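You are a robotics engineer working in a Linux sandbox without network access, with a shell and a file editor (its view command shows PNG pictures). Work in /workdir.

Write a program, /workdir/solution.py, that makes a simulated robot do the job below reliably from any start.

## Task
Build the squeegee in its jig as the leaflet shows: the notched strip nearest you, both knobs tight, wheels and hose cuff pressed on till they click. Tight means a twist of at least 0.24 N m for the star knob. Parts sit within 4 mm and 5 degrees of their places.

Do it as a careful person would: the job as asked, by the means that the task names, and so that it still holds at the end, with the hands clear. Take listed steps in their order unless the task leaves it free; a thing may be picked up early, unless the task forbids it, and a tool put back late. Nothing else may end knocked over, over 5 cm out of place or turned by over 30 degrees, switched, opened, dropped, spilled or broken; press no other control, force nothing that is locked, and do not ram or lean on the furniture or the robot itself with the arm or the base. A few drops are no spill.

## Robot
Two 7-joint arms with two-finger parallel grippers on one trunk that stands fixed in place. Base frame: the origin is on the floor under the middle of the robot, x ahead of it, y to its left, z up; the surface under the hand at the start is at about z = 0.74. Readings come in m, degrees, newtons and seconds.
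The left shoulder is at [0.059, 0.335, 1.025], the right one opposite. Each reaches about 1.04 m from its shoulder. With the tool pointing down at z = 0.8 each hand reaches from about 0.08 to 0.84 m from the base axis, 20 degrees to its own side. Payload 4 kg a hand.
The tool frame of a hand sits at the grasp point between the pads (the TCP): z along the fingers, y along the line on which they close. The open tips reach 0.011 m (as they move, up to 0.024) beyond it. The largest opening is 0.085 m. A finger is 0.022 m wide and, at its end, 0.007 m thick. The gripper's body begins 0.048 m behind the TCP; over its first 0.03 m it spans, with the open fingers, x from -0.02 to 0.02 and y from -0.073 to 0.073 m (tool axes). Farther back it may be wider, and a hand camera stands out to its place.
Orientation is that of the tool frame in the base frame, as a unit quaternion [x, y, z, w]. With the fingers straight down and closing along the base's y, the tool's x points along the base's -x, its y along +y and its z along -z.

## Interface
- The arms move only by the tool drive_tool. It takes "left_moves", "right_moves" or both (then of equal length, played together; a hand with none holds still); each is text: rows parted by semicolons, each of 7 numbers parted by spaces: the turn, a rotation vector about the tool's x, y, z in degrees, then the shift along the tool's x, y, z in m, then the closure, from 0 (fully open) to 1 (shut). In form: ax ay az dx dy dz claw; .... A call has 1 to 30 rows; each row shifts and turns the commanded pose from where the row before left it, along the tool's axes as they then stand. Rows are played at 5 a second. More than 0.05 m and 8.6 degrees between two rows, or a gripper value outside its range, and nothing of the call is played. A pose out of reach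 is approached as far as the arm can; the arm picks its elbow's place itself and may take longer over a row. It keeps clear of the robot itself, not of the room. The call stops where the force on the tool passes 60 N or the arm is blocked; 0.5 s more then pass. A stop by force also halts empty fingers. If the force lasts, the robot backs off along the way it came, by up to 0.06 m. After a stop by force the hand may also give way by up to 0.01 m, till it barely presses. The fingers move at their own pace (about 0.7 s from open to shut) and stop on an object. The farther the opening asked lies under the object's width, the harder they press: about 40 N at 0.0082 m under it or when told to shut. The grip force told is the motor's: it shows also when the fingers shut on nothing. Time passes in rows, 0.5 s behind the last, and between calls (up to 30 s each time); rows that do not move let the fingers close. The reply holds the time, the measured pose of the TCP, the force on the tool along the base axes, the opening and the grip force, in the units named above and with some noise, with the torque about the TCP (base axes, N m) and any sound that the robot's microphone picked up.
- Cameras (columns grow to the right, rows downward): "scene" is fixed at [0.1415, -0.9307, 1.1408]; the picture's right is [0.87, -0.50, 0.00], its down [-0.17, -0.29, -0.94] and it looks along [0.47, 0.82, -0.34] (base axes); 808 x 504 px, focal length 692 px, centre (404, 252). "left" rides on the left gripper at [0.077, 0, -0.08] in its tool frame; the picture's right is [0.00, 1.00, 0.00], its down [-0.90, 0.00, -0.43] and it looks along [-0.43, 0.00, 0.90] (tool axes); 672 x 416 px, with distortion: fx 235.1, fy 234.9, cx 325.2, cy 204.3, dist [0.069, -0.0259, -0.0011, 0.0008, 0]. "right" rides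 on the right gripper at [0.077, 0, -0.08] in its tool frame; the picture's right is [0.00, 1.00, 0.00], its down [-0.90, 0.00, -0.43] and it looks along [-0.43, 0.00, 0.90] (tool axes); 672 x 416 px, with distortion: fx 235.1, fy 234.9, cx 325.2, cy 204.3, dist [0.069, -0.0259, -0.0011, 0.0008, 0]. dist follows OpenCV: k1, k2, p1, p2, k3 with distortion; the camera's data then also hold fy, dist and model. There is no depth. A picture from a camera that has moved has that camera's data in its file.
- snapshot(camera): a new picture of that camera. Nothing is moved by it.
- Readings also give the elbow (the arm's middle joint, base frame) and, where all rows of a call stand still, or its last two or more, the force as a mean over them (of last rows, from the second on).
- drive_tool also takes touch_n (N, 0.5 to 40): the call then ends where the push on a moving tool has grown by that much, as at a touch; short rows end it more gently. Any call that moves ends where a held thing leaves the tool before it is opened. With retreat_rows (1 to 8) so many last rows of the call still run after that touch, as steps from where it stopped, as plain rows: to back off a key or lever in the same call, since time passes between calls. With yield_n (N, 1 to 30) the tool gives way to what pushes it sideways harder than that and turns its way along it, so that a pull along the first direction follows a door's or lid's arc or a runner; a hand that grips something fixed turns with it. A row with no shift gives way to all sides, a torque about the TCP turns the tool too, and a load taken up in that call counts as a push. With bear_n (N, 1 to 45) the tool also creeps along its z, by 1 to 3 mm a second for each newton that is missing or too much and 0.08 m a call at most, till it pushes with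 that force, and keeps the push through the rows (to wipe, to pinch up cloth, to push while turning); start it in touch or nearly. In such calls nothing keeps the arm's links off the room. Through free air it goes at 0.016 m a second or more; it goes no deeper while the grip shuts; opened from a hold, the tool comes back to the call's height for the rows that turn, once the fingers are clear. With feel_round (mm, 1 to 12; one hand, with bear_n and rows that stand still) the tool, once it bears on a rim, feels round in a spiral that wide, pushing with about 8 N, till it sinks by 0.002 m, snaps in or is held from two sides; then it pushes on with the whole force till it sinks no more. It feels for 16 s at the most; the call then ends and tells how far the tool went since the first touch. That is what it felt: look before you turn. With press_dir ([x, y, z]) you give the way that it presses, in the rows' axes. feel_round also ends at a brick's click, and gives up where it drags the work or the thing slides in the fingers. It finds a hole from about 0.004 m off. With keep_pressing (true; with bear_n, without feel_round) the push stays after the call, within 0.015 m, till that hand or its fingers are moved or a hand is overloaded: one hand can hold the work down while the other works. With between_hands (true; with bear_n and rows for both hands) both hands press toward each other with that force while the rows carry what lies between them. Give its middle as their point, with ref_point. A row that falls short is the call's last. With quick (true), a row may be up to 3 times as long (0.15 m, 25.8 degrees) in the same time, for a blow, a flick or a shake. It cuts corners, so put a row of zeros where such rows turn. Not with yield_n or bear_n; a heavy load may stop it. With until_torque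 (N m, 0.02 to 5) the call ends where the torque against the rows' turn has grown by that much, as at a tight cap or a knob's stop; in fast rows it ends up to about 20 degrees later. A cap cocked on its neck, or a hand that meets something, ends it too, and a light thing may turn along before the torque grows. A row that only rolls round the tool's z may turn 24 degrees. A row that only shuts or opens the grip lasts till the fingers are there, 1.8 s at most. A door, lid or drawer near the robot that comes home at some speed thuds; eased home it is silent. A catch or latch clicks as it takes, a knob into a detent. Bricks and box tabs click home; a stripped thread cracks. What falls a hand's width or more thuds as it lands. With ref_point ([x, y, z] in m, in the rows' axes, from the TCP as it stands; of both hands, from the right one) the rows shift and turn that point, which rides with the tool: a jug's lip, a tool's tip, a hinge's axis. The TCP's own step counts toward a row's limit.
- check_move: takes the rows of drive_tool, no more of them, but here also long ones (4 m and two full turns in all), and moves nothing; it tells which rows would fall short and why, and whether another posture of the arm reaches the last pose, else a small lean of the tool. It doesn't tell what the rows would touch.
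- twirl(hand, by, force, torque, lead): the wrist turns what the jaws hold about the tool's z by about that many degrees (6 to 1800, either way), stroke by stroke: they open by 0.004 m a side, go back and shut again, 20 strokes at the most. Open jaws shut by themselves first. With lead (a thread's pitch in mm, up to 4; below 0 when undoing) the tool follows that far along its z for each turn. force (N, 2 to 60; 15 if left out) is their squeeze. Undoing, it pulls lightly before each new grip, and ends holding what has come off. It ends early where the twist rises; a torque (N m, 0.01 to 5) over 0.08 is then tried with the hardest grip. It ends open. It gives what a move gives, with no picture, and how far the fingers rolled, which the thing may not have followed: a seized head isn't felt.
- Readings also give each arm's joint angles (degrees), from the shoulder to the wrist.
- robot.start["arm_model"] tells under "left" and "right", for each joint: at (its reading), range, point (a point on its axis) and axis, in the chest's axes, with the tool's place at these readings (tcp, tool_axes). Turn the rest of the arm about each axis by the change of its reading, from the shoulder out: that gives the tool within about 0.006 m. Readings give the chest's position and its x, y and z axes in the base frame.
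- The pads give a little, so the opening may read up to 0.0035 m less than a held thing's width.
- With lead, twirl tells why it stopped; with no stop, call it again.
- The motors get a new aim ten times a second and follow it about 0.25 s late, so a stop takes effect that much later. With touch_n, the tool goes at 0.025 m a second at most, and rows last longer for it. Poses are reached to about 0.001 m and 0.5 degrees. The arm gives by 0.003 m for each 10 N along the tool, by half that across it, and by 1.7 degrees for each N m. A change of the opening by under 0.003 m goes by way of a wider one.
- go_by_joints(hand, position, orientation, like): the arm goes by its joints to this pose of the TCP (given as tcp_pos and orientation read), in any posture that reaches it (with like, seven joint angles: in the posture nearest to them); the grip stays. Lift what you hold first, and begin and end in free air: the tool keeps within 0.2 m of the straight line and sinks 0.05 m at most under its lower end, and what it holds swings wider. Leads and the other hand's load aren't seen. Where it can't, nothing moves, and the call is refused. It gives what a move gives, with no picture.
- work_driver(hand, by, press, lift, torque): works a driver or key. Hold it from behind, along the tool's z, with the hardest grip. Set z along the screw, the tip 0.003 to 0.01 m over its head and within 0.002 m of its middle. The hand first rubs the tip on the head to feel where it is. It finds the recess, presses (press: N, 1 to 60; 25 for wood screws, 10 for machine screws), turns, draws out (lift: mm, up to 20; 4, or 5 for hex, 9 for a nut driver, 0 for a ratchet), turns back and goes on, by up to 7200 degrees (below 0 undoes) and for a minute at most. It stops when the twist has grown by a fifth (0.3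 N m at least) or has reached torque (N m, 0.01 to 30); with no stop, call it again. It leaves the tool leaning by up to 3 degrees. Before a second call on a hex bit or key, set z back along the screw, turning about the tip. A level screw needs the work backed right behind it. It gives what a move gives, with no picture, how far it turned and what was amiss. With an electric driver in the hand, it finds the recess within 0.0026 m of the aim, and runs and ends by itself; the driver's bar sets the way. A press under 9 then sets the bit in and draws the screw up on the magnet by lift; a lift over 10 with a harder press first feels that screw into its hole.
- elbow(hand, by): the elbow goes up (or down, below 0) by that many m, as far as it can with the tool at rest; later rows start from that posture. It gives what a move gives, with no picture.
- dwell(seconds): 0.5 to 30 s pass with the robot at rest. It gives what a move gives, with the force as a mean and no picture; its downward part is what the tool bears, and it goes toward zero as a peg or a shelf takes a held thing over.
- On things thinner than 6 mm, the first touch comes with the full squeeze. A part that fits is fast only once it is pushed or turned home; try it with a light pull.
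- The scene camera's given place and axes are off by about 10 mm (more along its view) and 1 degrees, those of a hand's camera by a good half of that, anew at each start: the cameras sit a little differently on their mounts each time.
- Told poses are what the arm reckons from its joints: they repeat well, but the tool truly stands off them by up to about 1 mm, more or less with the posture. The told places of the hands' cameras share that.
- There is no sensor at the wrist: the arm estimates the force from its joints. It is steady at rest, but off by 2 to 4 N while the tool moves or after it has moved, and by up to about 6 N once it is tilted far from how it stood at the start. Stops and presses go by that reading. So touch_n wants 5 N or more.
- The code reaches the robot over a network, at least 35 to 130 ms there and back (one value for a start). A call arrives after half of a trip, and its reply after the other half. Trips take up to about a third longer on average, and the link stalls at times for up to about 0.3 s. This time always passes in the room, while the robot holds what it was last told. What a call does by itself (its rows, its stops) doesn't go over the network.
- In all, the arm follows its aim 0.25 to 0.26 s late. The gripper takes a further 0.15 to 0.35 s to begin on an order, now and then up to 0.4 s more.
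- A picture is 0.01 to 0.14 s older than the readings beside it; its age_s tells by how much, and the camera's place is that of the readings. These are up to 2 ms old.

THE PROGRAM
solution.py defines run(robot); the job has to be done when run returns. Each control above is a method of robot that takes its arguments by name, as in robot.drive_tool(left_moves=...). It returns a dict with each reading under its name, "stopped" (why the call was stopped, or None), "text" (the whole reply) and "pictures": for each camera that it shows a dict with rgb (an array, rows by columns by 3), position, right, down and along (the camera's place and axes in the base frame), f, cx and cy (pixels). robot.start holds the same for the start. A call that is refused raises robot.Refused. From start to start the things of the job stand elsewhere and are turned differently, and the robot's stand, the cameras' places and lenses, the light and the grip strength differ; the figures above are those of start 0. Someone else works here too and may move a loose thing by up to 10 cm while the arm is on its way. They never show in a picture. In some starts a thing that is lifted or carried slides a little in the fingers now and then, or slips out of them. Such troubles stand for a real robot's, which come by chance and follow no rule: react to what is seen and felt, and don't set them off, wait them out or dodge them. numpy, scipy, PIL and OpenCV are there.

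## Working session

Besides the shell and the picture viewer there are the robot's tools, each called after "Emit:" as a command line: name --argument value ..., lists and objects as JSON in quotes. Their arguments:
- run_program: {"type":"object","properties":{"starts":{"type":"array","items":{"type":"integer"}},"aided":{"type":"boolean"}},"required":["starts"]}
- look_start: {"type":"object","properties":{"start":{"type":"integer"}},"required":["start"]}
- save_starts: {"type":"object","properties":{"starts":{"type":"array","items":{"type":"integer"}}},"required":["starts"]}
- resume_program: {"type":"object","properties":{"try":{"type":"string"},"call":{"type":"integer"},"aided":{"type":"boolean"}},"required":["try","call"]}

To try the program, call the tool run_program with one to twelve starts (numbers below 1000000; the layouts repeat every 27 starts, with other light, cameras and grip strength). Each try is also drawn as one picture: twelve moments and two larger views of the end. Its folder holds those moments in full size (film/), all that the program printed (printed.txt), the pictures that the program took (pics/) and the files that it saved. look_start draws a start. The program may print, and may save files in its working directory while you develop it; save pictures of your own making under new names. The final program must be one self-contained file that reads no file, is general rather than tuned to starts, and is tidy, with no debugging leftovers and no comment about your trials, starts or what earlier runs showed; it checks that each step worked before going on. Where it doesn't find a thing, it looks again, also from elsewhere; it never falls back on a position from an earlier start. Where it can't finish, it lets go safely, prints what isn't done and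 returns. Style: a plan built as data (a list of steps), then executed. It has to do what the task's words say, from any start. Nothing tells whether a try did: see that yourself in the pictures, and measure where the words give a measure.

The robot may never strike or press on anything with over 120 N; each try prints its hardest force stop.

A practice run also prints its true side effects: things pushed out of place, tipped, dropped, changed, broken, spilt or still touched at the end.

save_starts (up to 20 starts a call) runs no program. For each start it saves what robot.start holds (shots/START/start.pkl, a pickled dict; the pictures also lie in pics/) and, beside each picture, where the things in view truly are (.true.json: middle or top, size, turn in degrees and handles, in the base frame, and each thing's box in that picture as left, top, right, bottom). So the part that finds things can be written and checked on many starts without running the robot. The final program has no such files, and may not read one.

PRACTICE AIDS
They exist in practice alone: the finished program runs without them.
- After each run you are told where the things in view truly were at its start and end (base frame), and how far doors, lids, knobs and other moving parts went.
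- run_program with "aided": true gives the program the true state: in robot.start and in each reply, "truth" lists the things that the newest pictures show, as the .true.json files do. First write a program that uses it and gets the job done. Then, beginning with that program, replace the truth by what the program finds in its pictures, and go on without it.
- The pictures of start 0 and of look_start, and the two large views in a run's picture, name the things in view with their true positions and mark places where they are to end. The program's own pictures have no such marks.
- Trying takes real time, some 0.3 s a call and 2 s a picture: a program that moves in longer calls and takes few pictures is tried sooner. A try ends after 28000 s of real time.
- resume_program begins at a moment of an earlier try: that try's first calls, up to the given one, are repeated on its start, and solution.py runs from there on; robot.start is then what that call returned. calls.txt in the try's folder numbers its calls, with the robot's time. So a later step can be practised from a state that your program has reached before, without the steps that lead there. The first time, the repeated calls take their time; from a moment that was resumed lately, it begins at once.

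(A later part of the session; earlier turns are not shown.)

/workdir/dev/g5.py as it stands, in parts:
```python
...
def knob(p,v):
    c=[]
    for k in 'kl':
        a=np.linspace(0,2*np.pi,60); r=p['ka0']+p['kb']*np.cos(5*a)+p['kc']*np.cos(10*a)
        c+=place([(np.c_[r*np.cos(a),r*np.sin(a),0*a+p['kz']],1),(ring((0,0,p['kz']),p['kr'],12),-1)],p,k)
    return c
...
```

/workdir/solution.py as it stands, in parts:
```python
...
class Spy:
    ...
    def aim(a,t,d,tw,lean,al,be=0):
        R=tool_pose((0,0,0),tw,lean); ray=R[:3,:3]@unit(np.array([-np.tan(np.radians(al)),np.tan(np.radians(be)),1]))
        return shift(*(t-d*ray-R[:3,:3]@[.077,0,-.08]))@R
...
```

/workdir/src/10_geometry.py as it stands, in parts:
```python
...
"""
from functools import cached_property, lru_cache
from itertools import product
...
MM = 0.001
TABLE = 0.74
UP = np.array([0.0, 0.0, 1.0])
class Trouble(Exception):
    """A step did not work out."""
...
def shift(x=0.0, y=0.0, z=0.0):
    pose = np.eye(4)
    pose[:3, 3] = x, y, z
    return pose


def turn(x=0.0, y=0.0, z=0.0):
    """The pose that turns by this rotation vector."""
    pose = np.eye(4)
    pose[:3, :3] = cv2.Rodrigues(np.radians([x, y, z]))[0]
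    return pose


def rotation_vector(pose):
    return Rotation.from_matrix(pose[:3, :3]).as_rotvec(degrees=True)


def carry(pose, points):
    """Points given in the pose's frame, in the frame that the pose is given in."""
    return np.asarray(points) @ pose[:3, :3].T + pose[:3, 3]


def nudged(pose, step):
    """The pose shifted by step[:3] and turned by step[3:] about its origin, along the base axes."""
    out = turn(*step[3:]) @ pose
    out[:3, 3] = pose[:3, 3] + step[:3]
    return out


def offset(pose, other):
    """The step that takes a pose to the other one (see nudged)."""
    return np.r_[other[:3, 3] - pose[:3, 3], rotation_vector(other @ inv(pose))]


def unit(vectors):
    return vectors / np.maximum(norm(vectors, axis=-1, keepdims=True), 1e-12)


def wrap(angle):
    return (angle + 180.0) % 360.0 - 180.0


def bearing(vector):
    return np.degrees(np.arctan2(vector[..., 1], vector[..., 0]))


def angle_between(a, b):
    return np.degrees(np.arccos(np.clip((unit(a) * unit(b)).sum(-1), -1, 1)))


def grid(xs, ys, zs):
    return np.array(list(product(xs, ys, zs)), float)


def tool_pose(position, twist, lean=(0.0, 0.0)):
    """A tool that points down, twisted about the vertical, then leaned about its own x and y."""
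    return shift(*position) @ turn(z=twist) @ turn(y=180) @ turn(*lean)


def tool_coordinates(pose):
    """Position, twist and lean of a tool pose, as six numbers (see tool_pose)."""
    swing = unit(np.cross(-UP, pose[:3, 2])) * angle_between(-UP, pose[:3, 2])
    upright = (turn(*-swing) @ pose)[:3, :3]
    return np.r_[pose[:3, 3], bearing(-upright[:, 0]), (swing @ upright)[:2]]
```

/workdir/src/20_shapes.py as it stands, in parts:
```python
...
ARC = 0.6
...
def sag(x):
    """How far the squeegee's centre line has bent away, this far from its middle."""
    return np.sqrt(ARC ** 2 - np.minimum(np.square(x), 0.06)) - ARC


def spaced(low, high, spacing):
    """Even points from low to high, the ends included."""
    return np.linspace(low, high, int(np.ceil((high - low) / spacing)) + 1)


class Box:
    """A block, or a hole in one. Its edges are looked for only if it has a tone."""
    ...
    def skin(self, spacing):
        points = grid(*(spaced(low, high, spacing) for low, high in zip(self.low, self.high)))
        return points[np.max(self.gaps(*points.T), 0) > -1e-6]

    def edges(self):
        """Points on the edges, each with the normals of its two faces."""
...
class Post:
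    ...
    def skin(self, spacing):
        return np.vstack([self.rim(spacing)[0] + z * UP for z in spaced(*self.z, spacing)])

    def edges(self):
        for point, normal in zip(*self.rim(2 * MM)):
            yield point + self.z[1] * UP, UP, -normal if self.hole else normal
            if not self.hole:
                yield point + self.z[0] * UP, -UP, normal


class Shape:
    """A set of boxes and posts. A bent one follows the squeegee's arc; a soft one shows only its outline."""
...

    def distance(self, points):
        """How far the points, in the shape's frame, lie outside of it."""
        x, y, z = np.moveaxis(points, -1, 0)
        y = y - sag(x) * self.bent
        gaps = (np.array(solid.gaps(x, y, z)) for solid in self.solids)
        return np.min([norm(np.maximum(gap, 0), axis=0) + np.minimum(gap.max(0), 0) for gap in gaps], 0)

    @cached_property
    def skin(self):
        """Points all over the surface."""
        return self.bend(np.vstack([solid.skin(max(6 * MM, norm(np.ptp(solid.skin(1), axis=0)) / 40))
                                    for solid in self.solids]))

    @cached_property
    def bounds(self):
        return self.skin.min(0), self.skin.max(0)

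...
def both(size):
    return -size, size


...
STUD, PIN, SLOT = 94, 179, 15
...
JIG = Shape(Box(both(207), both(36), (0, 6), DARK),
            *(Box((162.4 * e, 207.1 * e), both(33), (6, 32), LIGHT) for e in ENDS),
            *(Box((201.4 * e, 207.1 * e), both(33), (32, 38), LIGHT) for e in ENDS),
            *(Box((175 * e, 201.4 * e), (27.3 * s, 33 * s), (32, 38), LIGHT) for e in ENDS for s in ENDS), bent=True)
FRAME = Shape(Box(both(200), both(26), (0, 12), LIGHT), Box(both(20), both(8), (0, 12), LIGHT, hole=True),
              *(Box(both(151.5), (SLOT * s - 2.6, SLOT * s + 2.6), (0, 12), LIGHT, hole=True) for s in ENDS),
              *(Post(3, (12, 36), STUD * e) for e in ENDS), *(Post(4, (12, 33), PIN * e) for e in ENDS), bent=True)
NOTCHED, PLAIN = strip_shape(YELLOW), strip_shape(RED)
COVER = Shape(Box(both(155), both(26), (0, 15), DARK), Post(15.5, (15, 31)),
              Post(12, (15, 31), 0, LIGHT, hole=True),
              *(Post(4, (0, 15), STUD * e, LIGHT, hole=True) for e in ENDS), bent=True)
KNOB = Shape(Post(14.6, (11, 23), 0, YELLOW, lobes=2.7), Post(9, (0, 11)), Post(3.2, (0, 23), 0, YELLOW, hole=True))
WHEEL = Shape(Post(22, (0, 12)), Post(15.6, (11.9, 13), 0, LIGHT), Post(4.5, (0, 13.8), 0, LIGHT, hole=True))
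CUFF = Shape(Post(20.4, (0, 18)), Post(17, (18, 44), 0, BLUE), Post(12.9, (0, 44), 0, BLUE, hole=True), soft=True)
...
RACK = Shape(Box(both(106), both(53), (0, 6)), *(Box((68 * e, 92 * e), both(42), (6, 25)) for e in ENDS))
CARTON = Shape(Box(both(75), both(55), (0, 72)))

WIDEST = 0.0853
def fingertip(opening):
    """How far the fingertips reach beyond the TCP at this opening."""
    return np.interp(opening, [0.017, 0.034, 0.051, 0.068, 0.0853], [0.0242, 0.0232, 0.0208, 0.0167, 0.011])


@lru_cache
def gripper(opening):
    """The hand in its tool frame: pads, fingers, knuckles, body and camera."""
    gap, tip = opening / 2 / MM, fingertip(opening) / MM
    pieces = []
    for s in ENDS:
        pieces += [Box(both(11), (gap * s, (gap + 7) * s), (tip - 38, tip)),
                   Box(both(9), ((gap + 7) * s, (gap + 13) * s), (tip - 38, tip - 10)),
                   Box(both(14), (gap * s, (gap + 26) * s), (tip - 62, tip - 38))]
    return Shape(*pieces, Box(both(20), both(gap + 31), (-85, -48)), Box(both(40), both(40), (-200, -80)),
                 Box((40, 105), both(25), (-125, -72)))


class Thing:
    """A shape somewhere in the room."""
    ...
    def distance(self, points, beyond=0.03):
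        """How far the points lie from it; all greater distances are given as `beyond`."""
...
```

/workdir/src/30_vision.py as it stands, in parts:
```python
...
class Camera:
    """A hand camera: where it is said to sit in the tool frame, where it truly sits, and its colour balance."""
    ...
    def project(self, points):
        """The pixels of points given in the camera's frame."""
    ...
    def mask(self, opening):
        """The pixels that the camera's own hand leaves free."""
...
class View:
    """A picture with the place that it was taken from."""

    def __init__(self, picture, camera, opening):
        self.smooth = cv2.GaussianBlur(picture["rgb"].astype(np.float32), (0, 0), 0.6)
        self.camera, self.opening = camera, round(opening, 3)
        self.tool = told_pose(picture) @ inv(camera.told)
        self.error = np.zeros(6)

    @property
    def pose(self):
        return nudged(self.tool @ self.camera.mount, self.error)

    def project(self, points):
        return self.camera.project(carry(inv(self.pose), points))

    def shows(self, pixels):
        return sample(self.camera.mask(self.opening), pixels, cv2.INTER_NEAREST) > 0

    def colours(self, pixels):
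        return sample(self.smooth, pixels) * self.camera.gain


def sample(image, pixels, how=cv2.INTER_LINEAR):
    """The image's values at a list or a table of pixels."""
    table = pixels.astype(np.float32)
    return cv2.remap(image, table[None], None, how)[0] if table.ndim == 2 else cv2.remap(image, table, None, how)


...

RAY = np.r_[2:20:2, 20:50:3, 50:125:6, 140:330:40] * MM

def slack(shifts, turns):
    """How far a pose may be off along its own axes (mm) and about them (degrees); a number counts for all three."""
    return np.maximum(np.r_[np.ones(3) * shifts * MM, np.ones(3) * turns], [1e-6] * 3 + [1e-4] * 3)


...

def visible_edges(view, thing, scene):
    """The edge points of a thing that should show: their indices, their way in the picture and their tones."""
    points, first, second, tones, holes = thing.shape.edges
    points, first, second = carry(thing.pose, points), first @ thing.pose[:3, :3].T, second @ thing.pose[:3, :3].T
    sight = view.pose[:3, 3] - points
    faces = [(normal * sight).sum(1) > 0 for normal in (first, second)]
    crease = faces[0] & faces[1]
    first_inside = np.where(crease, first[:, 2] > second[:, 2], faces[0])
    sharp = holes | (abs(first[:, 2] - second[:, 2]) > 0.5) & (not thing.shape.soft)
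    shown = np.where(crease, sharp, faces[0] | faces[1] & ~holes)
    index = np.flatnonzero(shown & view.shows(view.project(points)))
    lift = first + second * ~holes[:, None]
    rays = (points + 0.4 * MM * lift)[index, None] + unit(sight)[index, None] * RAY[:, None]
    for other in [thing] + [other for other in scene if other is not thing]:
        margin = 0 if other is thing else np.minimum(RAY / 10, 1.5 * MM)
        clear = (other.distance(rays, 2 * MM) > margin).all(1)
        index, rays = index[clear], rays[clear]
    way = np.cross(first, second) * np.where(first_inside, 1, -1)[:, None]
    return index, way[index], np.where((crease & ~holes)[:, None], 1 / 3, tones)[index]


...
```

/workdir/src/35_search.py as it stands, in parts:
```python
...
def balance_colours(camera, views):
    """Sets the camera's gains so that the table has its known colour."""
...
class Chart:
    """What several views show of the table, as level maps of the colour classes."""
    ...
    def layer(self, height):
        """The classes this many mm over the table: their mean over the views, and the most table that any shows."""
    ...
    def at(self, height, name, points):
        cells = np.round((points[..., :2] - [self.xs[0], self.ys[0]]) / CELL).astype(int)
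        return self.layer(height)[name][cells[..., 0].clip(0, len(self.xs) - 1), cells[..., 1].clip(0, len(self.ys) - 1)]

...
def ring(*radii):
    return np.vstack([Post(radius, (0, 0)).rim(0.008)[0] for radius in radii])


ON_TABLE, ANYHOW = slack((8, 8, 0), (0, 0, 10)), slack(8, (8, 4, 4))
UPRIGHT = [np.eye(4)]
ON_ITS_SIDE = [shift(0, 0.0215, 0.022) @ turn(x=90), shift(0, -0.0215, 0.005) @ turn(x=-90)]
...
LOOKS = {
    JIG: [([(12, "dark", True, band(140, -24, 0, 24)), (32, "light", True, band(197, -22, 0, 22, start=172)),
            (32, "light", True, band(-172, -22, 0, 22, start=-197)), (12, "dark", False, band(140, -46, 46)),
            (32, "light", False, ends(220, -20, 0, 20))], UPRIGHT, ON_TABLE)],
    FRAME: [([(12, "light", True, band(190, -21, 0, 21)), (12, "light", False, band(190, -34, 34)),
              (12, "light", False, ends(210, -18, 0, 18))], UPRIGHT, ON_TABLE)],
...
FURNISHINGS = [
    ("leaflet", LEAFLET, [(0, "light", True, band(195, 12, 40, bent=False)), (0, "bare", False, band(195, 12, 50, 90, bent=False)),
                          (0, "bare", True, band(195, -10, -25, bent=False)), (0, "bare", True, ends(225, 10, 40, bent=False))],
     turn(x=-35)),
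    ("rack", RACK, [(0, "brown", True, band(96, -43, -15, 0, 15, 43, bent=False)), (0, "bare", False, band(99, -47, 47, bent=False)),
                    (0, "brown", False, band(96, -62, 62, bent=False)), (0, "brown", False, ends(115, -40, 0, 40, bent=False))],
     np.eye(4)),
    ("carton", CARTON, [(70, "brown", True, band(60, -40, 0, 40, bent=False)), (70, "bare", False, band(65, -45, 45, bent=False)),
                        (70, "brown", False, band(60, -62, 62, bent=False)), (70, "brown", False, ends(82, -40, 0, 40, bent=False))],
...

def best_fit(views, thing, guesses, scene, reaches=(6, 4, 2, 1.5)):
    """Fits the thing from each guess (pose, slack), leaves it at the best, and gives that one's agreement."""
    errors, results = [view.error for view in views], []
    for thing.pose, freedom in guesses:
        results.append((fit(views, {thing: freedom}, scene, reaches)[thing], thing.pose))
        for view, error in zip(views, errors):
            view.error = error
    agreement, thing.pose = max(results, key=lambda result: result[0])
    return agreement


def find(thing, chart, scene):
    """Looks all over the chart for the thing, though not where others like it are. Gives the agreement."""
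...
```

```bash
cd /workdir && cp -r src dev/src_v0 && python3 - <<'EOF'
import re
def sub(f,a,b,c=1):
    s=open(f).read(); assert a in s,(f,a); open(f,'w').write(s.replace(a,b,c))
f='src/10_geometry.py'
sub(f,"from functools import","from collections import namedtuple\nfrom functools import")
sub(f,'''def rotation_vector(pose):''','''def raised(pose, height):
    return shift(z=height) @ pose


def rotation_vector(pose):''')
sub(f,'''    """Points given in the pose's frame, in the frame that the pose is given in."""
    return np.asarray(points) @ pose[:3, :3].T + pose[:3, 3]
''','''    """Points given in the frame of a pose (or of each of several), in the frame that the pose is given in."""
    if pose.ndim == 3:
        return points @ pose[:, :3, :3].transpose(0, 2, 1) + pose[:, None, :3, 3]
    return np.asarray(points) @ pose[:3, :3].T + pose[:3, 3]
''')
f='src/20_shapes.py'
sub(f,'''def spaced(''','''def on_arc(x, y, z):
    """The pose x mm along the centre line, y mm beside it and z mm over it."""
    return shift(x * MM, sag(x * MM) + y * MM, z * MM) @ turn(z=-np.degrees(np.arcsin(x * MM / ARC)))


def spaced(''')
sub(f,"CARTON = Shape(Box(both(75), both(55), (0, 72)))\n","")
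sub(f,"Box(both(40), both(40), (-200, -80))","Box(both(40), both(40), (-300, -80))")
sub(f,'''@lru_cache
def gripper(opening):
    """The hand in its tool frame: pads, fingers, knuckles, body and camera."""
    gap, tip = opening / 2 / MM, fingertip(opening) / MM
''','''def gripper(opening):
    """The hand in its tool frame: pads, fingers, knuckles, body and camera."""
    return gripper_of(round(opening / MM))


@lru_cache
def gripper_of(millimetres):
    gap, tip = millimetres / 2, fingertip(millimetres * MM) / MM
''')
f='src/30_vision.py'
sub(f,'''    """A picture with the place that it was taken from."""

    def __init__(self, picture, camera, opening):
        self.smooth = cv2.GaussianBlur(picture["rgb"].astype(np.float32), (0, 0), 0.6)
        self.camera, self.opening = camera, round(opening, 3)
''','''    """A picture with the place that it was taken from, and the other hand if that may be in it."""

    def __init__(self, picture, camera, opening, hands=()):
        self.smooth = cv2.GaussianBlur(picture["rgb"].astype(np.float32), (0, 0), 0.6)
        self.camera, self.opening, self.hands = camera, round(opening, 3), hands
''')
sub(f,'''RAY = np.r_[2:20:2, 20:50:3, 50:125:6, 140:330:40] * MM''','''RAY = np.r_[2:20:2, 20:50:3, 50:125:6, 130:330:20] * MM''')
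sub(f,'''def visible_edges(view, thing, scene):''','''def sight_lines(points, eye):
    """For each point, samples of the straight line from it to the eye."""
    lengths = np.minimum(RAY, norm(eye - points, axis=1, keepdims=True))
    return points[:, None] + unit(eye - points)[:, None] * lengths[..., None]


def visible_edges(view, thing, scene):''')
sub(f,'''    rays = (points + 0.4 * MM * lift)[index, None] + unit(sight)[index, None] * RAY[:, None]
    for other in [thing] + [other for other in scene if other is not thing]:''','''    rays = sight_lines((points + 0.4 * MM * lift)[index], view.pose[:3, 3])
    for other in [thing, *view.hands, *(other for other in scene if other is not thing)]:''')
f='src/35_search.py'
s=open(f).read(); i=s.index('    ("carton"'); j=s.index(']\n\n\ndef best_fit'); open(f,'w').write(s[:i]+s[j:])
EOF
cat > src/40_arm.py <<'EOF'


# ---------------------------------------------------------------- arms

UPPER_ARM, FOREARM, HAND = 0.4208, 0.3143, 0.3095
SHUT = 0.0
PLAY = np.array([0.65 * MM] * 3 + [0.32] * 3)


def corner(a, b, opposite):
    """The angle, in radians, between the sides a and b of a triangle."""
    return np.arccos(np.clip((a ** 2 + b ** 2 - opposite ** 2) / (2 * a * b), -1, 1))


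class Arm:
    """One arm with its gripper and camera, and the part that it holds."""

    def __init__(self, robot, name):
        self.robot, self.name = robot, name
        self.side = 1 if name == "left" else -1
        self.shoulder = np.array([0.059, 0.335 * self.side, 1.025])
        self.held = self.grip = self.in_hand = None
        self.read(robot.start)
        self.aim, self.opening = self.pose, WIDEST
        self.camera = Camera(self.pose, robot.start["pictures"][name])

    def read(self, reply):
        self.reply = reply
        self.pose = shift(*reply[self.name + "_tcp_pos"])
        self.pose[:3, :3] = Rotation.from_quat(reply[self.name + "_orientation"]).as_matrix()
        self.width = reply[self.name + "_gripper_width"]
        if self.held:
            self.held.pose = self.pose @ self.in_hand

    @property
    def hand(self):
        return Thing(self.name + " hand", gripper(self.width), self.pose)

    def hold(self, part, grip):
        self.held, self.grip, self.in_hand = part, grip, inv(grip.pose)
        self.read(self.reply)

    def bulk(self, poses):
        """Points on the hand and its load at each of the poses."""
        points = gripper(max(self.width, self.opening)).skin
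        if self.held:
            points = np.vstack([points, carry(self.in_hand, self.held.shape.skin)])
        return carry(np.array(poses), points)

    def posture(self, poses):
        """For tool poses: wrist roll, heading of the arm, and how awkward they are (inf: out of reach)."""
        x, y, z, position = (np.asarray(poses)[..., :3, i] for i in range(4))
        wrist = position - HAND * z - self.shoulder
        span = norm(wrist, axis=-1)
        heading, rise = np.radians(bearing(wrist)), np.arcsin(wrist[..., 2] / span)
        slope = rise - corner(span, FOREARM, UPPER_ARM)
        forearm = np.stack([np.cos(slope) * np.cos(heading), np.cos(slope) * np.sin(heading), np.sin(slope)], -1)
        hinge = np.cross(forearm, z)
        roll = np.degrees(np.arctan2((hinge * x).sum(-1), -(hinge * y).sum(-1)))
        bent_down = hinge[..., 1] * np.cos(heading) - hinge[..., 0] * np.sin(heading)
        steepness = np.degrees(rise + corner(span, UPPER_ARM, FOREARM))
        fine = ((norm(wrist[..., :2], axis=-1) > 0.2) & (wrist[..., 0] > 0.08) & (span > 0.27) & (span < 0.718)
                & (steepness < 80) & (abs(roll) < 162) & (bent_down > 0.15) & (angle_between(forearm, z) < 112))
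        strain = (np.maximum(span - 0.67, 0) / 0.03 + np.maximum(abs(roll) - 110, 0) / 50
                  + np.maximum(steepness - 68, 0) / 10)
        return roll, np.degrees(heading), np.where(fine, strain, np.inf)

    def strain(self, *poses):
        """The greatest strain over the poses, or over each set of them."""
        return np.max([self.posture(pose)[2] for pose in poses], 0)

    def path(self, goals, pace):
        """For each goal the poses, one to a row, that lead on to it; the wrist rolls the way its limits allow."""
        here = tool_coordinates(self.aim)
        forearm = self.pose[:3, 3] - HAND * self.pose[:3, 2] - self.reply[self.name + "_elbow"]
        roll, heading = -self.side * self.reply[self.name + "_joint angles"][6], bearing(forearm)
        legs = []
        for goal in goals:
            there = tool_coordinates(goal)
            new_roll, new_heading, _ = self.posture(goal)
            twist = new_roll - roll + wrap(new_heading - heading)
            there[3] = here[3] + twist + wrap(there[3] - here[3] - twist)
            change = there - here
            rows = int(max(norm(change[:3]) / pace, (abs(change[3]) + norm(change[4:])) / 8.0)) + 1
            steps = (here + change * row / rows for row in range(1, rows + 1))
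            legs.append([tool_pose(step[:3], step[3], step[4:]) for step in steps])
            here, roll, heading = there, new_roll, new_heading
        return legs

    def play(self, poses, pressing=False, **guards):
        """Drives through the poses. Gives what stopped the arm, or None."""
        claw = np.clip(1 - self.opening / WIDEST, 0, 1)
        for first in range(0, len(poses), 30):
            rows = []
            for pose in poses[first:first + 30]:
                step = inv(self.aim) @ pose
                rows.append(" ".join("%.5f" % n for n in (*rotation_vector(step), *step[:3, 3], claw)))
                self.aim = pose
            self.read(self.robot.drive_tool(**{self.name + "_moves": "; ".join(rows)}, **guards))
            if self.reply["stopped"] or "bear_n" in guards:
                self.aim = self.pose
                break
        miss = offset(self.aim, self.pose)
        if not pressing:
            self.aim = nudged(self.aim, miss * (abs(miss) > PLAY))
        if self.held and self.opening == SHUT and self.width < self.grip.width - 6 * MM:
            part, self.held = self.held, None
            raise Trouble(f"the {part.name} slipped out of the fingers")
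        return self.reply["stopped"]

    def go(self, *goals, pace=0.04, **guards):
        return self.play(sum(self.path(goals, pace), []), **guards)

    def reach(self, *goals, pace=0.04, **guards):
        """Goes through the goals, and has to arrive."""
        stopped = self.go(*goals, pace=pace, **guards)
        miss = offset(goals[-1], self.pose)
        if norm(miss[:3]) > 6 * MM or norm(miss[3:]) > 3:
            raise Trouble(f"the {self.name} hand did not arrive: {stopped or 'out of reach'}")

    def settle(self, goal):
        """Goes to a near goal as exactly as the arm can."""
        for _ in range(3):
            self.reach(goal, pace=0.005, touch_n=12)
            if (abs(offset(goal, self.pose)) <= PLAY).all():
                return

    def set_fingers(self, opening):
        self.opening = opening
        self.play([self.aim], pressing=True)

    def let_go(self):
        """Opens the fingers a little and draws the hand back."""
        self.held = None
        self.set_fingers(min(self.grip.width + 10 * MM, WIDEST))
        self.reach(self.aim @ shift(z=-0.02), pace=0.005)
        self.reach(self.aim @ shift(z=-0.04), pace=0.02)
EOF
cat > src/45_grips.py <<'EOF'


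# ---------------------------------------------------------------- grips

# The tool's pose in the part's frame, the width between the pads, how poor a grip it is, and whether
# the part can be put in its place with it.
Grip = namedtuple("Grip", "pose width cost final")


def pinches(places, width, twists=(0, 180), final=True):
    """Upright and leaning grips of this width in mm, with the fingertips at the places, given as (pose, cost)."""
    grips = []
    for (place, cost), twist, lean in product(places, twists, (0, -12, 12, -24, 24, -36, 36)):
        toward_corner = 11 * MM * lean / 45
        rise = (11 * MM - abs(toward_corner)) * np.sin(np.radians(abs(lean)))
        pose = place @ tool_pose(rise * UP, twist, (0, lean)) @ shift(toward_corner, 0, -fingertip(width * MM))
        grips.append(Grip(pose, width * MM, cost + abs(lean) / 10, final and lean == 0))
    return grips


STRIP_GRIPS = (
    pinches([(on_arc(x, 0, 35.8), abs(x) / 25) for x in (0, -30, 30, -60, 60)], 9.1)
    + pinches([(on_arc(x, 0, 28), abs(x) / 40) for x in (0, -40, 40, -80, 80)], 9.1, final=False)
    + pinches([(on_arc(x * e, 0, 21.5) @ turn(x=90 * side) @ shift(z=-depth * MM), abs(x - 65) / 20 + 4 / depth)
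               for x in (45, 65, 85, 105) for e in ENDS for side in ENDS for depth in (2, 4, 8)], 43, final=False))
GRIPS = {
    FRAME: pinches([(on_arc(0, 0, 2), 0)], 52.4),
    COVER: pinches([(on_arc(x, 0, 2.5), abs(x) / 10) for x in (0, -25, 25)], 52.4),
    NOTCHED: STRIP_GRIPS,
    PLAIN: STRIP_GRIPS,
    KNOB: pinches([(turn(z=72 * lobe) @ shift(1.55 * MM, 0, 9 * MM), 0) for lobe in range(5)], 31.5, (90, 270)),
    WHEEL: pinches([(shift(z=2.2 * MM), 0)], 44.1, range(0, 360, 20)),
    CUFF: pinches([(shift(z=24 * MM), 0)], 32.9, range(0, 360, 20)),
}
EOF
cat > src/50_room.py <<'EOF'


# ---------------------------------------------------------------- moving among the things

TABLE_TOP = Thing("table", Shape(Box((0, 1500), both(1500), (-100, 0))), shift(z=TABLE))
TRUNK = Thing("trunk", Shape(Box((-200, 170), both(350), (0, 1600))), np.eye(4))


class Room:
    """The arms and what is known of the things. A thing that has not been found has no pose."""

    def __init__(self, robot):
        self.robot = robot
        self.arms = [Arm(robot, "left"), Arm(robot, "right")]
        self.things = {name: Thing(name, shape) for name, shape in THINGS.items()}
        self.loose = [thing for thing in self.things.values() if thing.shape in GRIPS]
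        self.chart = None
        self.scans = self.setbacks = 0

    @property
    def scene(self):
        return [thing for thing in self.things.values() if thing.pose is not None]

    def other(self, arm):
        return self.arms[arm is self.arms[0]]

    def around(self, part):
        """All that stands still, but for this part."""
        return [thing for thing in (TABLE_TOP, TRUNK, *self.scene) if thing is not part]

    def doubts(self, shape):
        """Random costs that grow with each setback, so that what failed is not simply done again."""
        return np.random.default_rng(self.setbacks).random(shape) * 0.5 * self.setbacks


def clashes(points, things, margin):
    """The things that the points come nearer to than the margin."""
    return [thing for thing in things if thing.distance(points, abs(margin) + MM).min() < margin]


def route(room, arm, goal):
    """The lowest free way to the goal: a pose to rise to, and the poses from there to one over the goal."""
    start, partner = arm.aim, room.other(arm)
    levels = np.arange(min(start[2, 3], goal[2, 3]), 1.11, 0.025)
    for inward, level in product((0, 0.05, 0.12, 0.2), levels):
        up, over = (raised(pose, max(level - pose[2, 3], 0)) for pose in (start, goal))
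        middle = (up[:3, 3] + over[:3, 3]) / 2 - [inward, 0, 0]
        across = [shift(*middle - pose[:3, 3]) @ pose for pose in (up, over) if inward] + [over]
        legs = arm.path([up, *across, goal], 0.015)
        free_air = [up] + sum(legs[1:-1], [])
        if (np.isfinite(arm.strain(sum(legs[1:], []))).all()
                and not clashes(arm.bulk(free_air), room.around(arm.held), 0.015)
                and not clashes(arm.bulk(sum(legs, [])), [partner.hand], 0.012)):
            return up, across
    raise Trouble(f"there is no free way for the {arm.name} hand")


def travel(room, arm, goal):
    """Takes the hand and its load through free air to the goal."""
    up, across = route(room, arm, goal)
    if up[2, 3] > arm.aim[2, 3] + MM:
        arm.reach(up, pace=0.02)
    for pose in across:
        arm.reach(pose, pace=0.03 if arm.held else 0.04)
    if goal[2, 3] < across[-1][2, 3] - MM:
        arm.reach(goal, pace=0.005, touch_n=12)


def park(room, arm):
    """Takes the empty hand to its own side, well over the table."""
    place = tool_pose((0.46, 0.5 * arm.side, 1.0), 110 * arm.side)
    if norm(arm.pose[:3, 3] - place[:3, 3]) > 0.01:
        travel(room, arm, place)


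# ---------------------------------------------------------------- looking

def stance(twist, lean, ahead, aside, distance):
    """The tool pose from which the camera has the origin at this distance and these angles off the tool's z."""
    tool = tool_pose((0, 0, 0), twist, (0, lean))
    ray = unit(np.array([-np.tan(np.radians(ahead)), np.tan(np.radians(aside)), 1]))
    return shift(*-carry(tool, [0.077, 0, -0.08] + distance * ray)) @ tool


STANCES = np.array([stance(*values) for values in product(
    range(0, 360, 20), (0, 20, 40), (-5, 15), (-30, 0, 30), (0.17, 0.21, 0.26, 0.32))])
STATIONS = [(0.62, 0.54, 90), (0.56, 0.36, 90), (0.54, 0.16, 90), (0.50, -0.02, 90),
            (0.62, 0.30, 180), (0.60, 0.40, 270), (0.56, 0.16, 250)]
AGREED = 0.5


def snapshot(room, arm):
    picture = room.robot.snapshot(camera=arm.name)["pictures"][arm.name]
    return View(picture, arm.camera, arm.width, [room.other(arm).hand])


def viewpoints(room, arm, points, earlier):
    """Free tool poses that show the points large and whole, from another side than the earlier views, the best first."""
    centre, partner = points.mean(0), room.other(arm)
    poses = shift(*centre) @ STANCES
    eyes = poses @ arm.camera.mount
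    sight = eyes[:, :3, 3] - centre
    shown = sample(arm.camera.mask(WIDEST), arm.camera.project(carry(inv(eyes), points)), cv2.INTER_NEAREST) > 0
    way = norm(poses[:, :3, 3] - arm.pose[:3, 3], axis=1) + angle_between(poses[:, :3, 0], arm.pose[:3, 0]) / 900
    worth = 1 / norm(sight, axis=1) / (1 + arm.strain(poses, raised(poses, 0.03)) / 4 + way / 2)
    worth /= 1 + room.doubts(len(poses)) / 8
    for view in earlier:
        worth *= np.minimum(angle_between(sight, view.pose[:3, 3] - centre) / 50, 1)
    ranked, bound = [], worth * shown.mean(1) ** 2
    for i in np.argsort(-bound):
        if bound[i] == 0 or len(ranked) > 3 and bound[i] < sorted(ranked)[-3][0]:
            break
        hand = carry(poses[i], gripper(WIDEST).skin)
        if not clashes(hand, room.around(None), 0.025) and not clashes(hand, [partner.hand], 0.04):
            lines = sight_lines(points, eyes[i, :3, 3])[:, RAY > 0.015]
            hidden = np.any([(thing.distance(lines, MM) < 0).any(1) for thing in (partner.hand, *room.scene)], 0)
            ranked.append((worth[i] * (shown[i] & ~hidden).mean() ** 2, i))
    return [poses[i] for _, i in sorted(ranked, reverse=True)]


def look(room, arm, points, earlier=()):
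    """Takes the hand to where its camera shows the points well, and gives its view."""
    arm.opening = WIDEST
    for pose in viewpoints(room, arm, points, earlier)[:6]:
        try:
            route(room, arm, pose)
        except Trouble:
            continue
        travel(room, arm, pose)
        return snapshot(room, arm)
    raise Trouble(f"the {arm.name} camera finds no place to look from")


def look_round(room, arm, points, count):
    """So many views of the points from different sides."""
    park(room, room.other(arm))
    views = []
    for _ in range(count):
        views.append(look(room, arm, points, views))
    return views


def outline(thing):
    """A few points along a thing's edges."""
    points = thing.shape.edges[0]
    return carry(thing.pose, points[np.linspace(0, len(points) - 1, 40).astype(int)])


def scan(room):
    """Views of the whole table from both hands, from other places each time."""
    drift = 0.03 * np.array([-abs(np.sin(2 * room.scans)), np.sin(room.scans), 0])
    room.scans += 1
    views = []
    for arm in room.arms:
        park(room, room.other(arm))
        arm.opening = WIDEST
        for x, y, twist in STATIONS:
            travel(room, arm, tool_pose([x, y * arm.side, 1.07] + drift, twist * arm.side))
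            views.append(snapshot(room, arm))
        park(room, arm)
    return views


def search(room, thing, chart):
    """Tells whether the thing is in the chart; only then its pose is changed."""
    last_seen = thing.pose
    found = find(thing, chart, room.scene) > AGREED
    thing.pose = thing.pose if found else last_seen
    return found


def calibrate(room, views):
    """Learns how the cameras truly sit on the hands, from the three largest things. Gives those."""
    cameras = [arm.camera for arm in room.arms]
    for camera in cameras:
        balance_colours(camera, [view for view in views if view.camera is camera])
    chart = Chart(views)
    marks = [room.things[name] for name in ("jig", "frame", "cover")]
    for thing in marks:
        thing.pose = next((pose for _, pose in chart.search(LOOKS[thing.shape][0][0], 1)), None)
    marks = {thing: ON_TABLE for thing in marks if thing.pose is not None}
    agreement = fit(views, marks, room.scene, (20, 20, 15, 15, 10, 10, 7, 5, 3, 2), cameras)
    for thing in marks:
        thing.pose = thing.pose if agreement[thing] > AGREED else None
    if room.things["jig"].pose is None:
        raise Trouble("the jig was not found")
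    return [thing for thing in marks if thing.pose is not None]


def survey(room):
    """Finds the jig, the parts and what stands about."""
    views = scan(room)
    marks = calibrate(room, views)
    room.chart = Chart(views)
    for name, shape, pattern, within in FURNISHINGS:
        for score, pose in room.chart.search(pattern, 1):
            room.things[name] = Thing(name, shape, pose @ within if score > 0.3 else None)
    missing = [part for part in room.loose if part.pose is None and not search(room, part, room.chart)]
    jig = room.things["jig"]
    views = views + [view for arm in room.arms for view in look_round(room, arm, outline(jig), 3)]
    fit(views, {thing: ON_TABLE for thing in marks}, room.scene, (3, 2, 1), [arm.camera for arm in room.arms])
    if missing:
        chart = Chart(scan(room))
        for part in missing:
            search(room, part, chart)
    room.chart.vacate([part for part in room.loose if part.pose is not None])


def resting_slack(part):
    """How far a part at rest may be off the pose at which it was last seen."""
    return slack((3, 3, 2), (2, 1, 2)) if part.shape in (NOTCHED, PLAIN) else slack((3, 3, 0.5), (0.3, 0.3, 4))


def locate(room, part):
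    """Measures the part where it was last seen. If it is not there, looks round about, and then everywhere."""
    for wider in ("round about", "everywhere", None):
        if part.pose is not None:
            last_seen = part.pose
            arm = min(room.arms, key=lambda arm: norm(arm.shoulder - part.middle))
            views = look_round(room, arm, outline(part), 2)
            if best_fit(views, part, [(last_seen, resting_slack(part))], room.scene) > AGREED:
                return
            part.pose = last_seen
            if wider == "round about":
                area = ring(150) + [*part.middle[:2], TABLE]
                if search(room, part, Chart(views + look_round(room, arm, area, 3))):
                    continue
        if wider is None or not search(room, part, Chart(scan(room))):
            raise Trouble(f"the {part.name} was not found")
EOF
python3 - <<'EOF'
def sub(f,a,b,c=1):
    s=open(f).read(); assert a in s,(f,a); open(f,'w').write(s.replace(a,b,c))
f='/workdir/src/35_search.py'
sub(f,'''    @cached_property
    def table_spots(self):''','''    def vacate(self, parts):
        """Counts the ground under these parts as bare table."""
        cells = grid(self.xs, self.ys, [TABLE + 0.012]).reshape(len(self.xs), len(self.ys), 3)
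        for part in parts:
            self.layer(0)["bare"][part.distance(cells) < 0.02] = 1

    @cached_property
    def table_spots(self):''')
EOF
cat > src/60_handling.py <<'EOF'


# ---------------------------------------------------------------- picking up and setting down

APPROACH = 0.06
DETOUR = 6


def lies_flat(part):
    return part.pose[2, 2] < 0.7


def onward_strain(arm, grips, goals):
    """For each grip, the least strain with which the arm brings the part to one of the goals."""
    tools = np.array(goals)[:, None] @ np.array([grip.pose for grip in grips])
    return np.where([grip.final for grip in grips], arm.strain(tools, raised(tools, 0.06)).min(0), np.inf)


def choose_grip(room, part, goals, movable):
    """The best way to take the part: arm, grip, opening, and which of the movable things have to go first."""
    grips = GRIPS[part.shape]
    takes = part.pose @ np.array([grip.pose for grip in grips])
    from_above = (takes[:, 2, 2] < -0.75) & (abs(takes[:, 2, 1]) < 0.4)
    costs = np.array([arm.strain(takes, takes @ shift(z=-APPROACH), raised(takes, 0.06))
                      + np.minimum(onward_strain(arm, grips, goals), DETOUR) for arm in room.arms])
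    costs = np.where(from_above, costs + [grip.cost for grip in grips] + room.doubts(costs.shape), np.inf)
    best, choice = np.inf, None
    for side, i in zip(*np.unravel_index(np.argsort(costs, None), costs.shape)):
        if costs[side, i] >= best:
            break
        if clashes(carry(takes[i], gripper(grips[i].width).skin), [TABLE_TOP], 0.5 * MM):
            continue
        way_in = np.array([takes[i] @ shift(z=-back) for back in spaced(0, APPROACH, 0.012)])
        for gap, margin, risk in ((6, 6, 0), (5, 2.5, 0.5), (3, 1.2, 2)):
            opening = grips[i].width + 2 * gap * MM
            blockers = clashes(carry(way_in, gripper(opening).skin), set(room.scene) - {part}, margin * MM)
            cost = costs[side, i] + risk + DETOUR * len(blockers)
            if cost < best and set(blockers) <= set(movable):
                best, choice = cost, (room.arms[side], grips[i], opening, blockers)
    if choice is None:
        raise Trouble(f"there is no way to grip the {part.name}")
    return choice


def close_on(room, arm, part, grip, freedom, views=()):
    """From just before the part: checks where it is, goes in and shuts the fingers on it."""
    view, before, expected = snapshot(room, arm), arm.aim, part.pose
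    if fit([view, *views], {part: freedom}, room.scene, exact=view)[part] < AGREED:
        part.pose = expected
        raise Trouble(f"the {part.name} is not where it was")
    take = part.pose @ grip.pose
    arm.settle(take @ shift(z=-0.035))
    arm.go(take, pace=0.004, touch_n=9)
    if norm(arm.pose[:3, 3] - take[:3, 3]) < 2.5 * MM:
        opening = arm.opening
        arm.set_fingers(SHUT)
        if abs(arm.width - grip.width) < 3 * MM:
            return arm.hold(part, grip)
        arm.set_fingers(opening)
    arm.go(before, pace=0.01)
    raise Trouble(f"the fingers did not get round the {part.name}")


def pick_up(room, part, goals, movable):
    """Lifts the part, if possible so that it can be taken to one of the goals. Gives the arm."""
    locate(room, part)
    arm, grip, opening, blockers = choose_grip(room, part, goals, movable)
    if blockers:
        for blocker in blockers:
            put_aside(room, blocker)
        return pick_up(room, part, goals, [])
    park(room, room.other(arm))
    arm.opening = opening
    travel(room, arm, part.pose @ grip.pose @ shift(z=-APPROACH))
    close_on(room, arm, part, grip, slack((2, 2, 0.7), (0.5, 0.5, 2)))
    arm.reach(raised(arm.aim, 0.03), pace=0.006)
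    return arm


def free_spots(room, arm, goals):
    """Tool poses that set the held part on bare table, the nearest first; from there it has to get on to a goal."""
    part = arm.held
    rest = max(UPRIGHT + ON_ITS_SIDE * lies_flat(part), key=lambda pose: pose[2, :3] @ part.pose[2, :3])
    places = grid(spaced(0.3, 0.75, 0.025), spaced(-0.6, 0.6, 0.025), [TABLE])
    places = places[room.chart.at(0, "bare", places) > 0.5]
    spots = np.array([turn(z=twist) @ rest for twist in range(0, 360, 20)])
    spots = np.concatenate([shift(*place) @ spots for place in places])
    tools = spots @ inv(arm.in_hand)
    costs = (arm.strain(tools, raised(tools, 0.06)) + 4 * norm(spots[:, :3, 3] - part.pose[:3, 3], axis=1)
             + angle_between(spots[:, :3, 0], part.pose[:3, 0]) / 180 + room.doubts(len(spots)))
    if goals is not None and not lies_flat(part):
        grips = [grip for grip in GRIPS[part.shape] if grip.final and grip.cost == 0]
        costs += np.min([helper.strain(spots @ grip.pose) + strain for helper in room.arms
                         for grip, strain in zip(grips, onward_strain(helper, grips, goals))], 0)
    others = [thing for thing in room.scene if thing is not part]
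    rim = part.shape.skin[::len(part.shape.skin) // 60]
    for i in np.argsort(costs)[:np.isfinite(costs).sum()]:
        body = carry(spots[i], rim)
        ground = body[:, None] + ring(30)[::4]
        if (room.chart.at(0, "bare", ground).mean() > 0.9 and not clashes(body, others, 0.035)
                and not clashes(arm.bulk(tools[i:i + 1]), others, 0.012)):
            yield tools[i]


def set_down(room, arm, goals=None):
    """Sets the held part down on a free spot."""
    tool = next(free_spots(room, arm, goals), None)
    if tool is None:
        raise Trouble(f"there is no free spot for the {arm.held.name}")
    travel(room, arm, raised(tool, 0.02))
    arm.go(raised(tool, -1.5 * MM), pace=0.002, touch_n=7, pressing=True)
    part = arm.held
    arm.let_go()
    part.pose = tool @ arm.in_hand


def put_aside(room, part):
    set_down(room, pick_up(room, part, [part.pose], []))


def hand_over(room, giver, goals):
    """Has the other hand take a strip that was picked up lying, by its bead. Gives that arm."""
    part, taker = giver.held, room.other(giver)
    grips = [grip for grip in GRIPS[part.shape] if grip.final]
    meetings = np.array([shift(x, y, 0.92) @ turn(z=twist) @ turn(x=tilt) for x, y, twist, tilt in product(
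        (0.45, 0.53, 0.6), (-0.1, 0, 0.1), range(0, 360, 15), (-55, -45, -35, 35, 45, 55))])
    gives, takes = meetings @ inv(giver.in_hand), meetings[:, None] @ np.array([grip.pose for grip in grips])
    costs = (giver.strain(gives, gives @ shift(z=-APPROACH))[:, None] + taker.strain(takes, takes @ shift(z=-APPROACH))
             + np.minimum(onward_strain(taker, grips, goals), DETOUR) + [grip.cost for grip in grips]
             + 10 * (gives[:, None, 2, 2] ** 2 + takes[..., 2, 2] ** 2 - 2 * gives[:, None, 2, 2] * takes[..., 2, 2])
             + room.doubts(takes.shape[:2]))
    giver_hand = Thing("hand", gripper(WIDEST), inv(giver.in_hand))
    costs[:, [bool(clashes(carry(grip.pose, gripper(0.025).skin), [giver_hand], 0.02)) for grip in grips]] = np.inf
    for m, g in zip(*np.unravel_index(np.argsort(costs, None)[:np.isfinite(costs).sum()], costs.shape)):
        bulk = np.vstack([giver.bulk(gives[m:m + 1])[0], carry(takes[m, g], gripper(0.025).skin)])
        if not clashes(bulk, room.around(part), 0.03):
            break
    else:
        raise Trouble(f"the hands find no place to pass the {part.name}")
    travel(room, giver, gives[m])
    side_view = look(room, taker, outline(part))
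    freedom = slack((5, 3, 1), (4, 1, 5))
    taker.opening = grips[g].width + 16 * MM
    fit([side_view, snapshot(room, giver)], {part: freedom}, room.scene, (10, 6, 3, 1.5))
    travel(room, taker, part.pose @ grips[g].pose @ shift(z=-APPROACH))
    close_on(room, taker, part, grips[g], freedom, [side_view])
    giver.let_go()
    park(room, giver)
    return taker


def fetch(room, part, goals):
    """Gets the part into a hand that can bring it to one of the goals, by way of the table if need be."""
    for _ in range(3):
        arm = pick_up(room, part, goals, [other for other in room.loose if other is not part])
        if lies_flat(part):
            arm = hand_over(room, arm, goals)
        if np.isfinite(onward_strain(arm, [arm.grip], goals)[0]):
            return arm
        set_down(room, arm, goals)
    raise Trouble(f"no hand can bring the {part.name} to its place")
EOF
cat > src/70_job.py <<'EOF'


# ---------------------------------------------------------------- putting parts in their places

# A part, what it goes on, its pose there, from what height over that it is lowered, and what joins the two.
Joint = namedtuple("Joint", "part base seat height join")

ROUND = (KNOB, WHEEL, CUFF)
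ROOM_FOR_THE_WORK = Shape(Box(both(207), both(32), (0, 28)), Box(both(207), both(48), (28, 120)), bent=True)
PROBES = [(0, 0, 0), (0, 0, 0), (0.9, 0, 0), (-0.9, 0, 0), (0, 0.9, 0), (0, -0.9, 0), (0, 0, 0.4), (0, 0, -0.4)]


def clear_jig(room):
    """Puts aside the parts that lie where the squeegee is to be built."""
    work = Thing("work", ROOM_FOR_THE_WORK, room.things["jig"].pose)
    for part in sorted(set(room.loose) & set(room.scene), key=lambda part: -part.middle[2]):
        if part.shape is not FRAME and clashes(carry(part.pose, part.shape.skin), [work], 0):
            put_aside(room, part)


def lower(arm, tool, force):
    """Goes down to the tool pose or till the part bears. Gives the height that is left."""
    arm.go(raised(tool, -1.5 * MM), pace=0.002, touch_n=force, pressing=True)
    return arm.pose[2, 3] - tool[2, 3]


def lay(room, arm, tool):
    """Lowers the part straight into its place."""
    return lower(arm, tool, 9) < 2.5 * MM


def slot(room, arm, tool):
    """Dips one end of a strip into its slot, slides it along to the slot's end, levels it and lowers it."""
    def dipped(depth, inset, pitch):
        strip = on_arc(-inset, 0, 35 - depth) @ shift(0.15) @ turn(y=pitch) @ shift(-0.15)
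        return tool @ arm.in_hand @ strip @ inv(arm.in_hand)

    arm.settle(dipped(-4, 2.5, 2.5))
    steps = dipped(7, 2.5, 2.5), dipped(7, -0.3, 2.5), dipped(8, -0.3, 1.2), dipped(10, -0.3, 0), dipped(16, 0, 0)
    return not arm.go(*steps, pace=0.0015, touch_n=9, pressing=True) and lay(room, arm, tool)


def click(room, arm, tool):
    """Presses the part on till it clicks."""
    for force in (10, 18):
        left = lower(arm, tool, force)
        if "snap" in arm.reply["text"] or "click" in arm.reply["text"]:
            return left < 2.5 * MM or lay(room, arm, tool)
        if left > 6 * MM:
            break
    return False


def screw(room, arm, tool):
    """Sets the knob on its stud and turns it tight."""
    started = raised(tool, 6 * MM)
    if lower(arm, started, 7) > 1.6 * MM:
        arm.play([arm.aim] * 3, bear_n=8, feel_round=3)
    if abs(arm.pose[2, 3] - started[2, 3]) > 1.8 * MM:
        return False
    park(room, room.other(arm))
    knob, arm.held = arm.held, None
    for _ in range(5):
        arm.read(room.robot.twirl(hand=arm.name, by=1800, force=15, torque=0.4, lead=1.0))
        arm.aim, arm.opening = arm.pose, arm.width
        if "rose to the torque asked for" in arm.reply["text"]:
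            knob.pose = tool @ arm.in_hand
            return True
    arm.let_go()
    raise Trouble(f"the {knob.name} does not get tight")


def seats_of(room, joint):
    """The poses that the part may have on its base."""
    twists = range(0, 360, 18) if room.things[joint.part].shape in ROUND else [0]
    return [joint.seat @ turn(z=twist) for twist in twists]


def choose_seat(room, arm, joint):
    """Of the part's poses on its base, the one that the hand reaches best and has room at."""
    seats = seats_of(room, joint)
    tools = room.things[joint.base].pose @ np.array(seats) @ inv(arm.in_hand)
    costs = arm.strain(tools, raised(tools, 0.06)) + angle_between(tools[:, :3, 0], arm.pose[:3, 0]) / 400
    fingers = gripper(arm.grip.width + 10 * MM).skin
    others = [thing for thing in room.scene if thing is not arm.held]
    for margin in (5, 3, 1):
        for i in np.argsort(costs)[:np.isfinite(costs).sum()]:
            if not clashes(carry(raised(tools[i], 3 * MM), fingers), others, margin * MM):
                return seats[i]
    raise Trouble(f"the hand has no room to put the {joint.part} in")


def base_slack(base):
    return slack((0.7, 0.7, 0.5), (0.1, 0.1, 0.1)) if base.shape is JIG else slack((1, 1, 0.7), (0.5, 0.15, 0.3))


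def line_up(room, arm, base, seat, side_view):
    """Measures the held part and its base in both cameras. Gives the tool pose that has the part in its seat."""
    part, view = arm.held, snapshot(room, arm)
    freedom = slack((2, 2, 2), (3, 3, 1)) if part.shape in ROUND else slack((4, 0.7, 3), (1, 4, 0.6))
    agreement = fit([view, side_view], {part: freedom, base: base_slack(base)}, room.scene, (8, 5, 3, 1.5, 1),
                    exact=view)
    if agreement[part] < AGREED:
        raise Trouble(f"the {part.name} has shifted in the fingers")
    arm.in_hand = inv(arm.pose) @ part.pose
    tool = base.pose @ seat @ inv(arm.in_hand)
    if part.shape in ROUND:
        if angle_between(part.pose[:3, 2], UP) > 6:
            raise Trouble(f"the {part.name} has tilted in the fingers")
        axis = [0, 0, 8 * MM]
        tool = shift(*carry(base.pose @ seat, axis) - carry(part.pose, axis)) @ arm.pose
    return tool


def misfit(part, seat):
    """How far the worst point of the part lies from where it would in this seat."""
    points = np.outer([0, 0.02], UP) if part.shape in ROUND else part.shape.skin
    return norm(carry(part.pose, points) - carry(seat, points), axis=1).max()


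def check_seated(room, joint, views):
    part, base = room.things[joint.part], room.things[joint.base]
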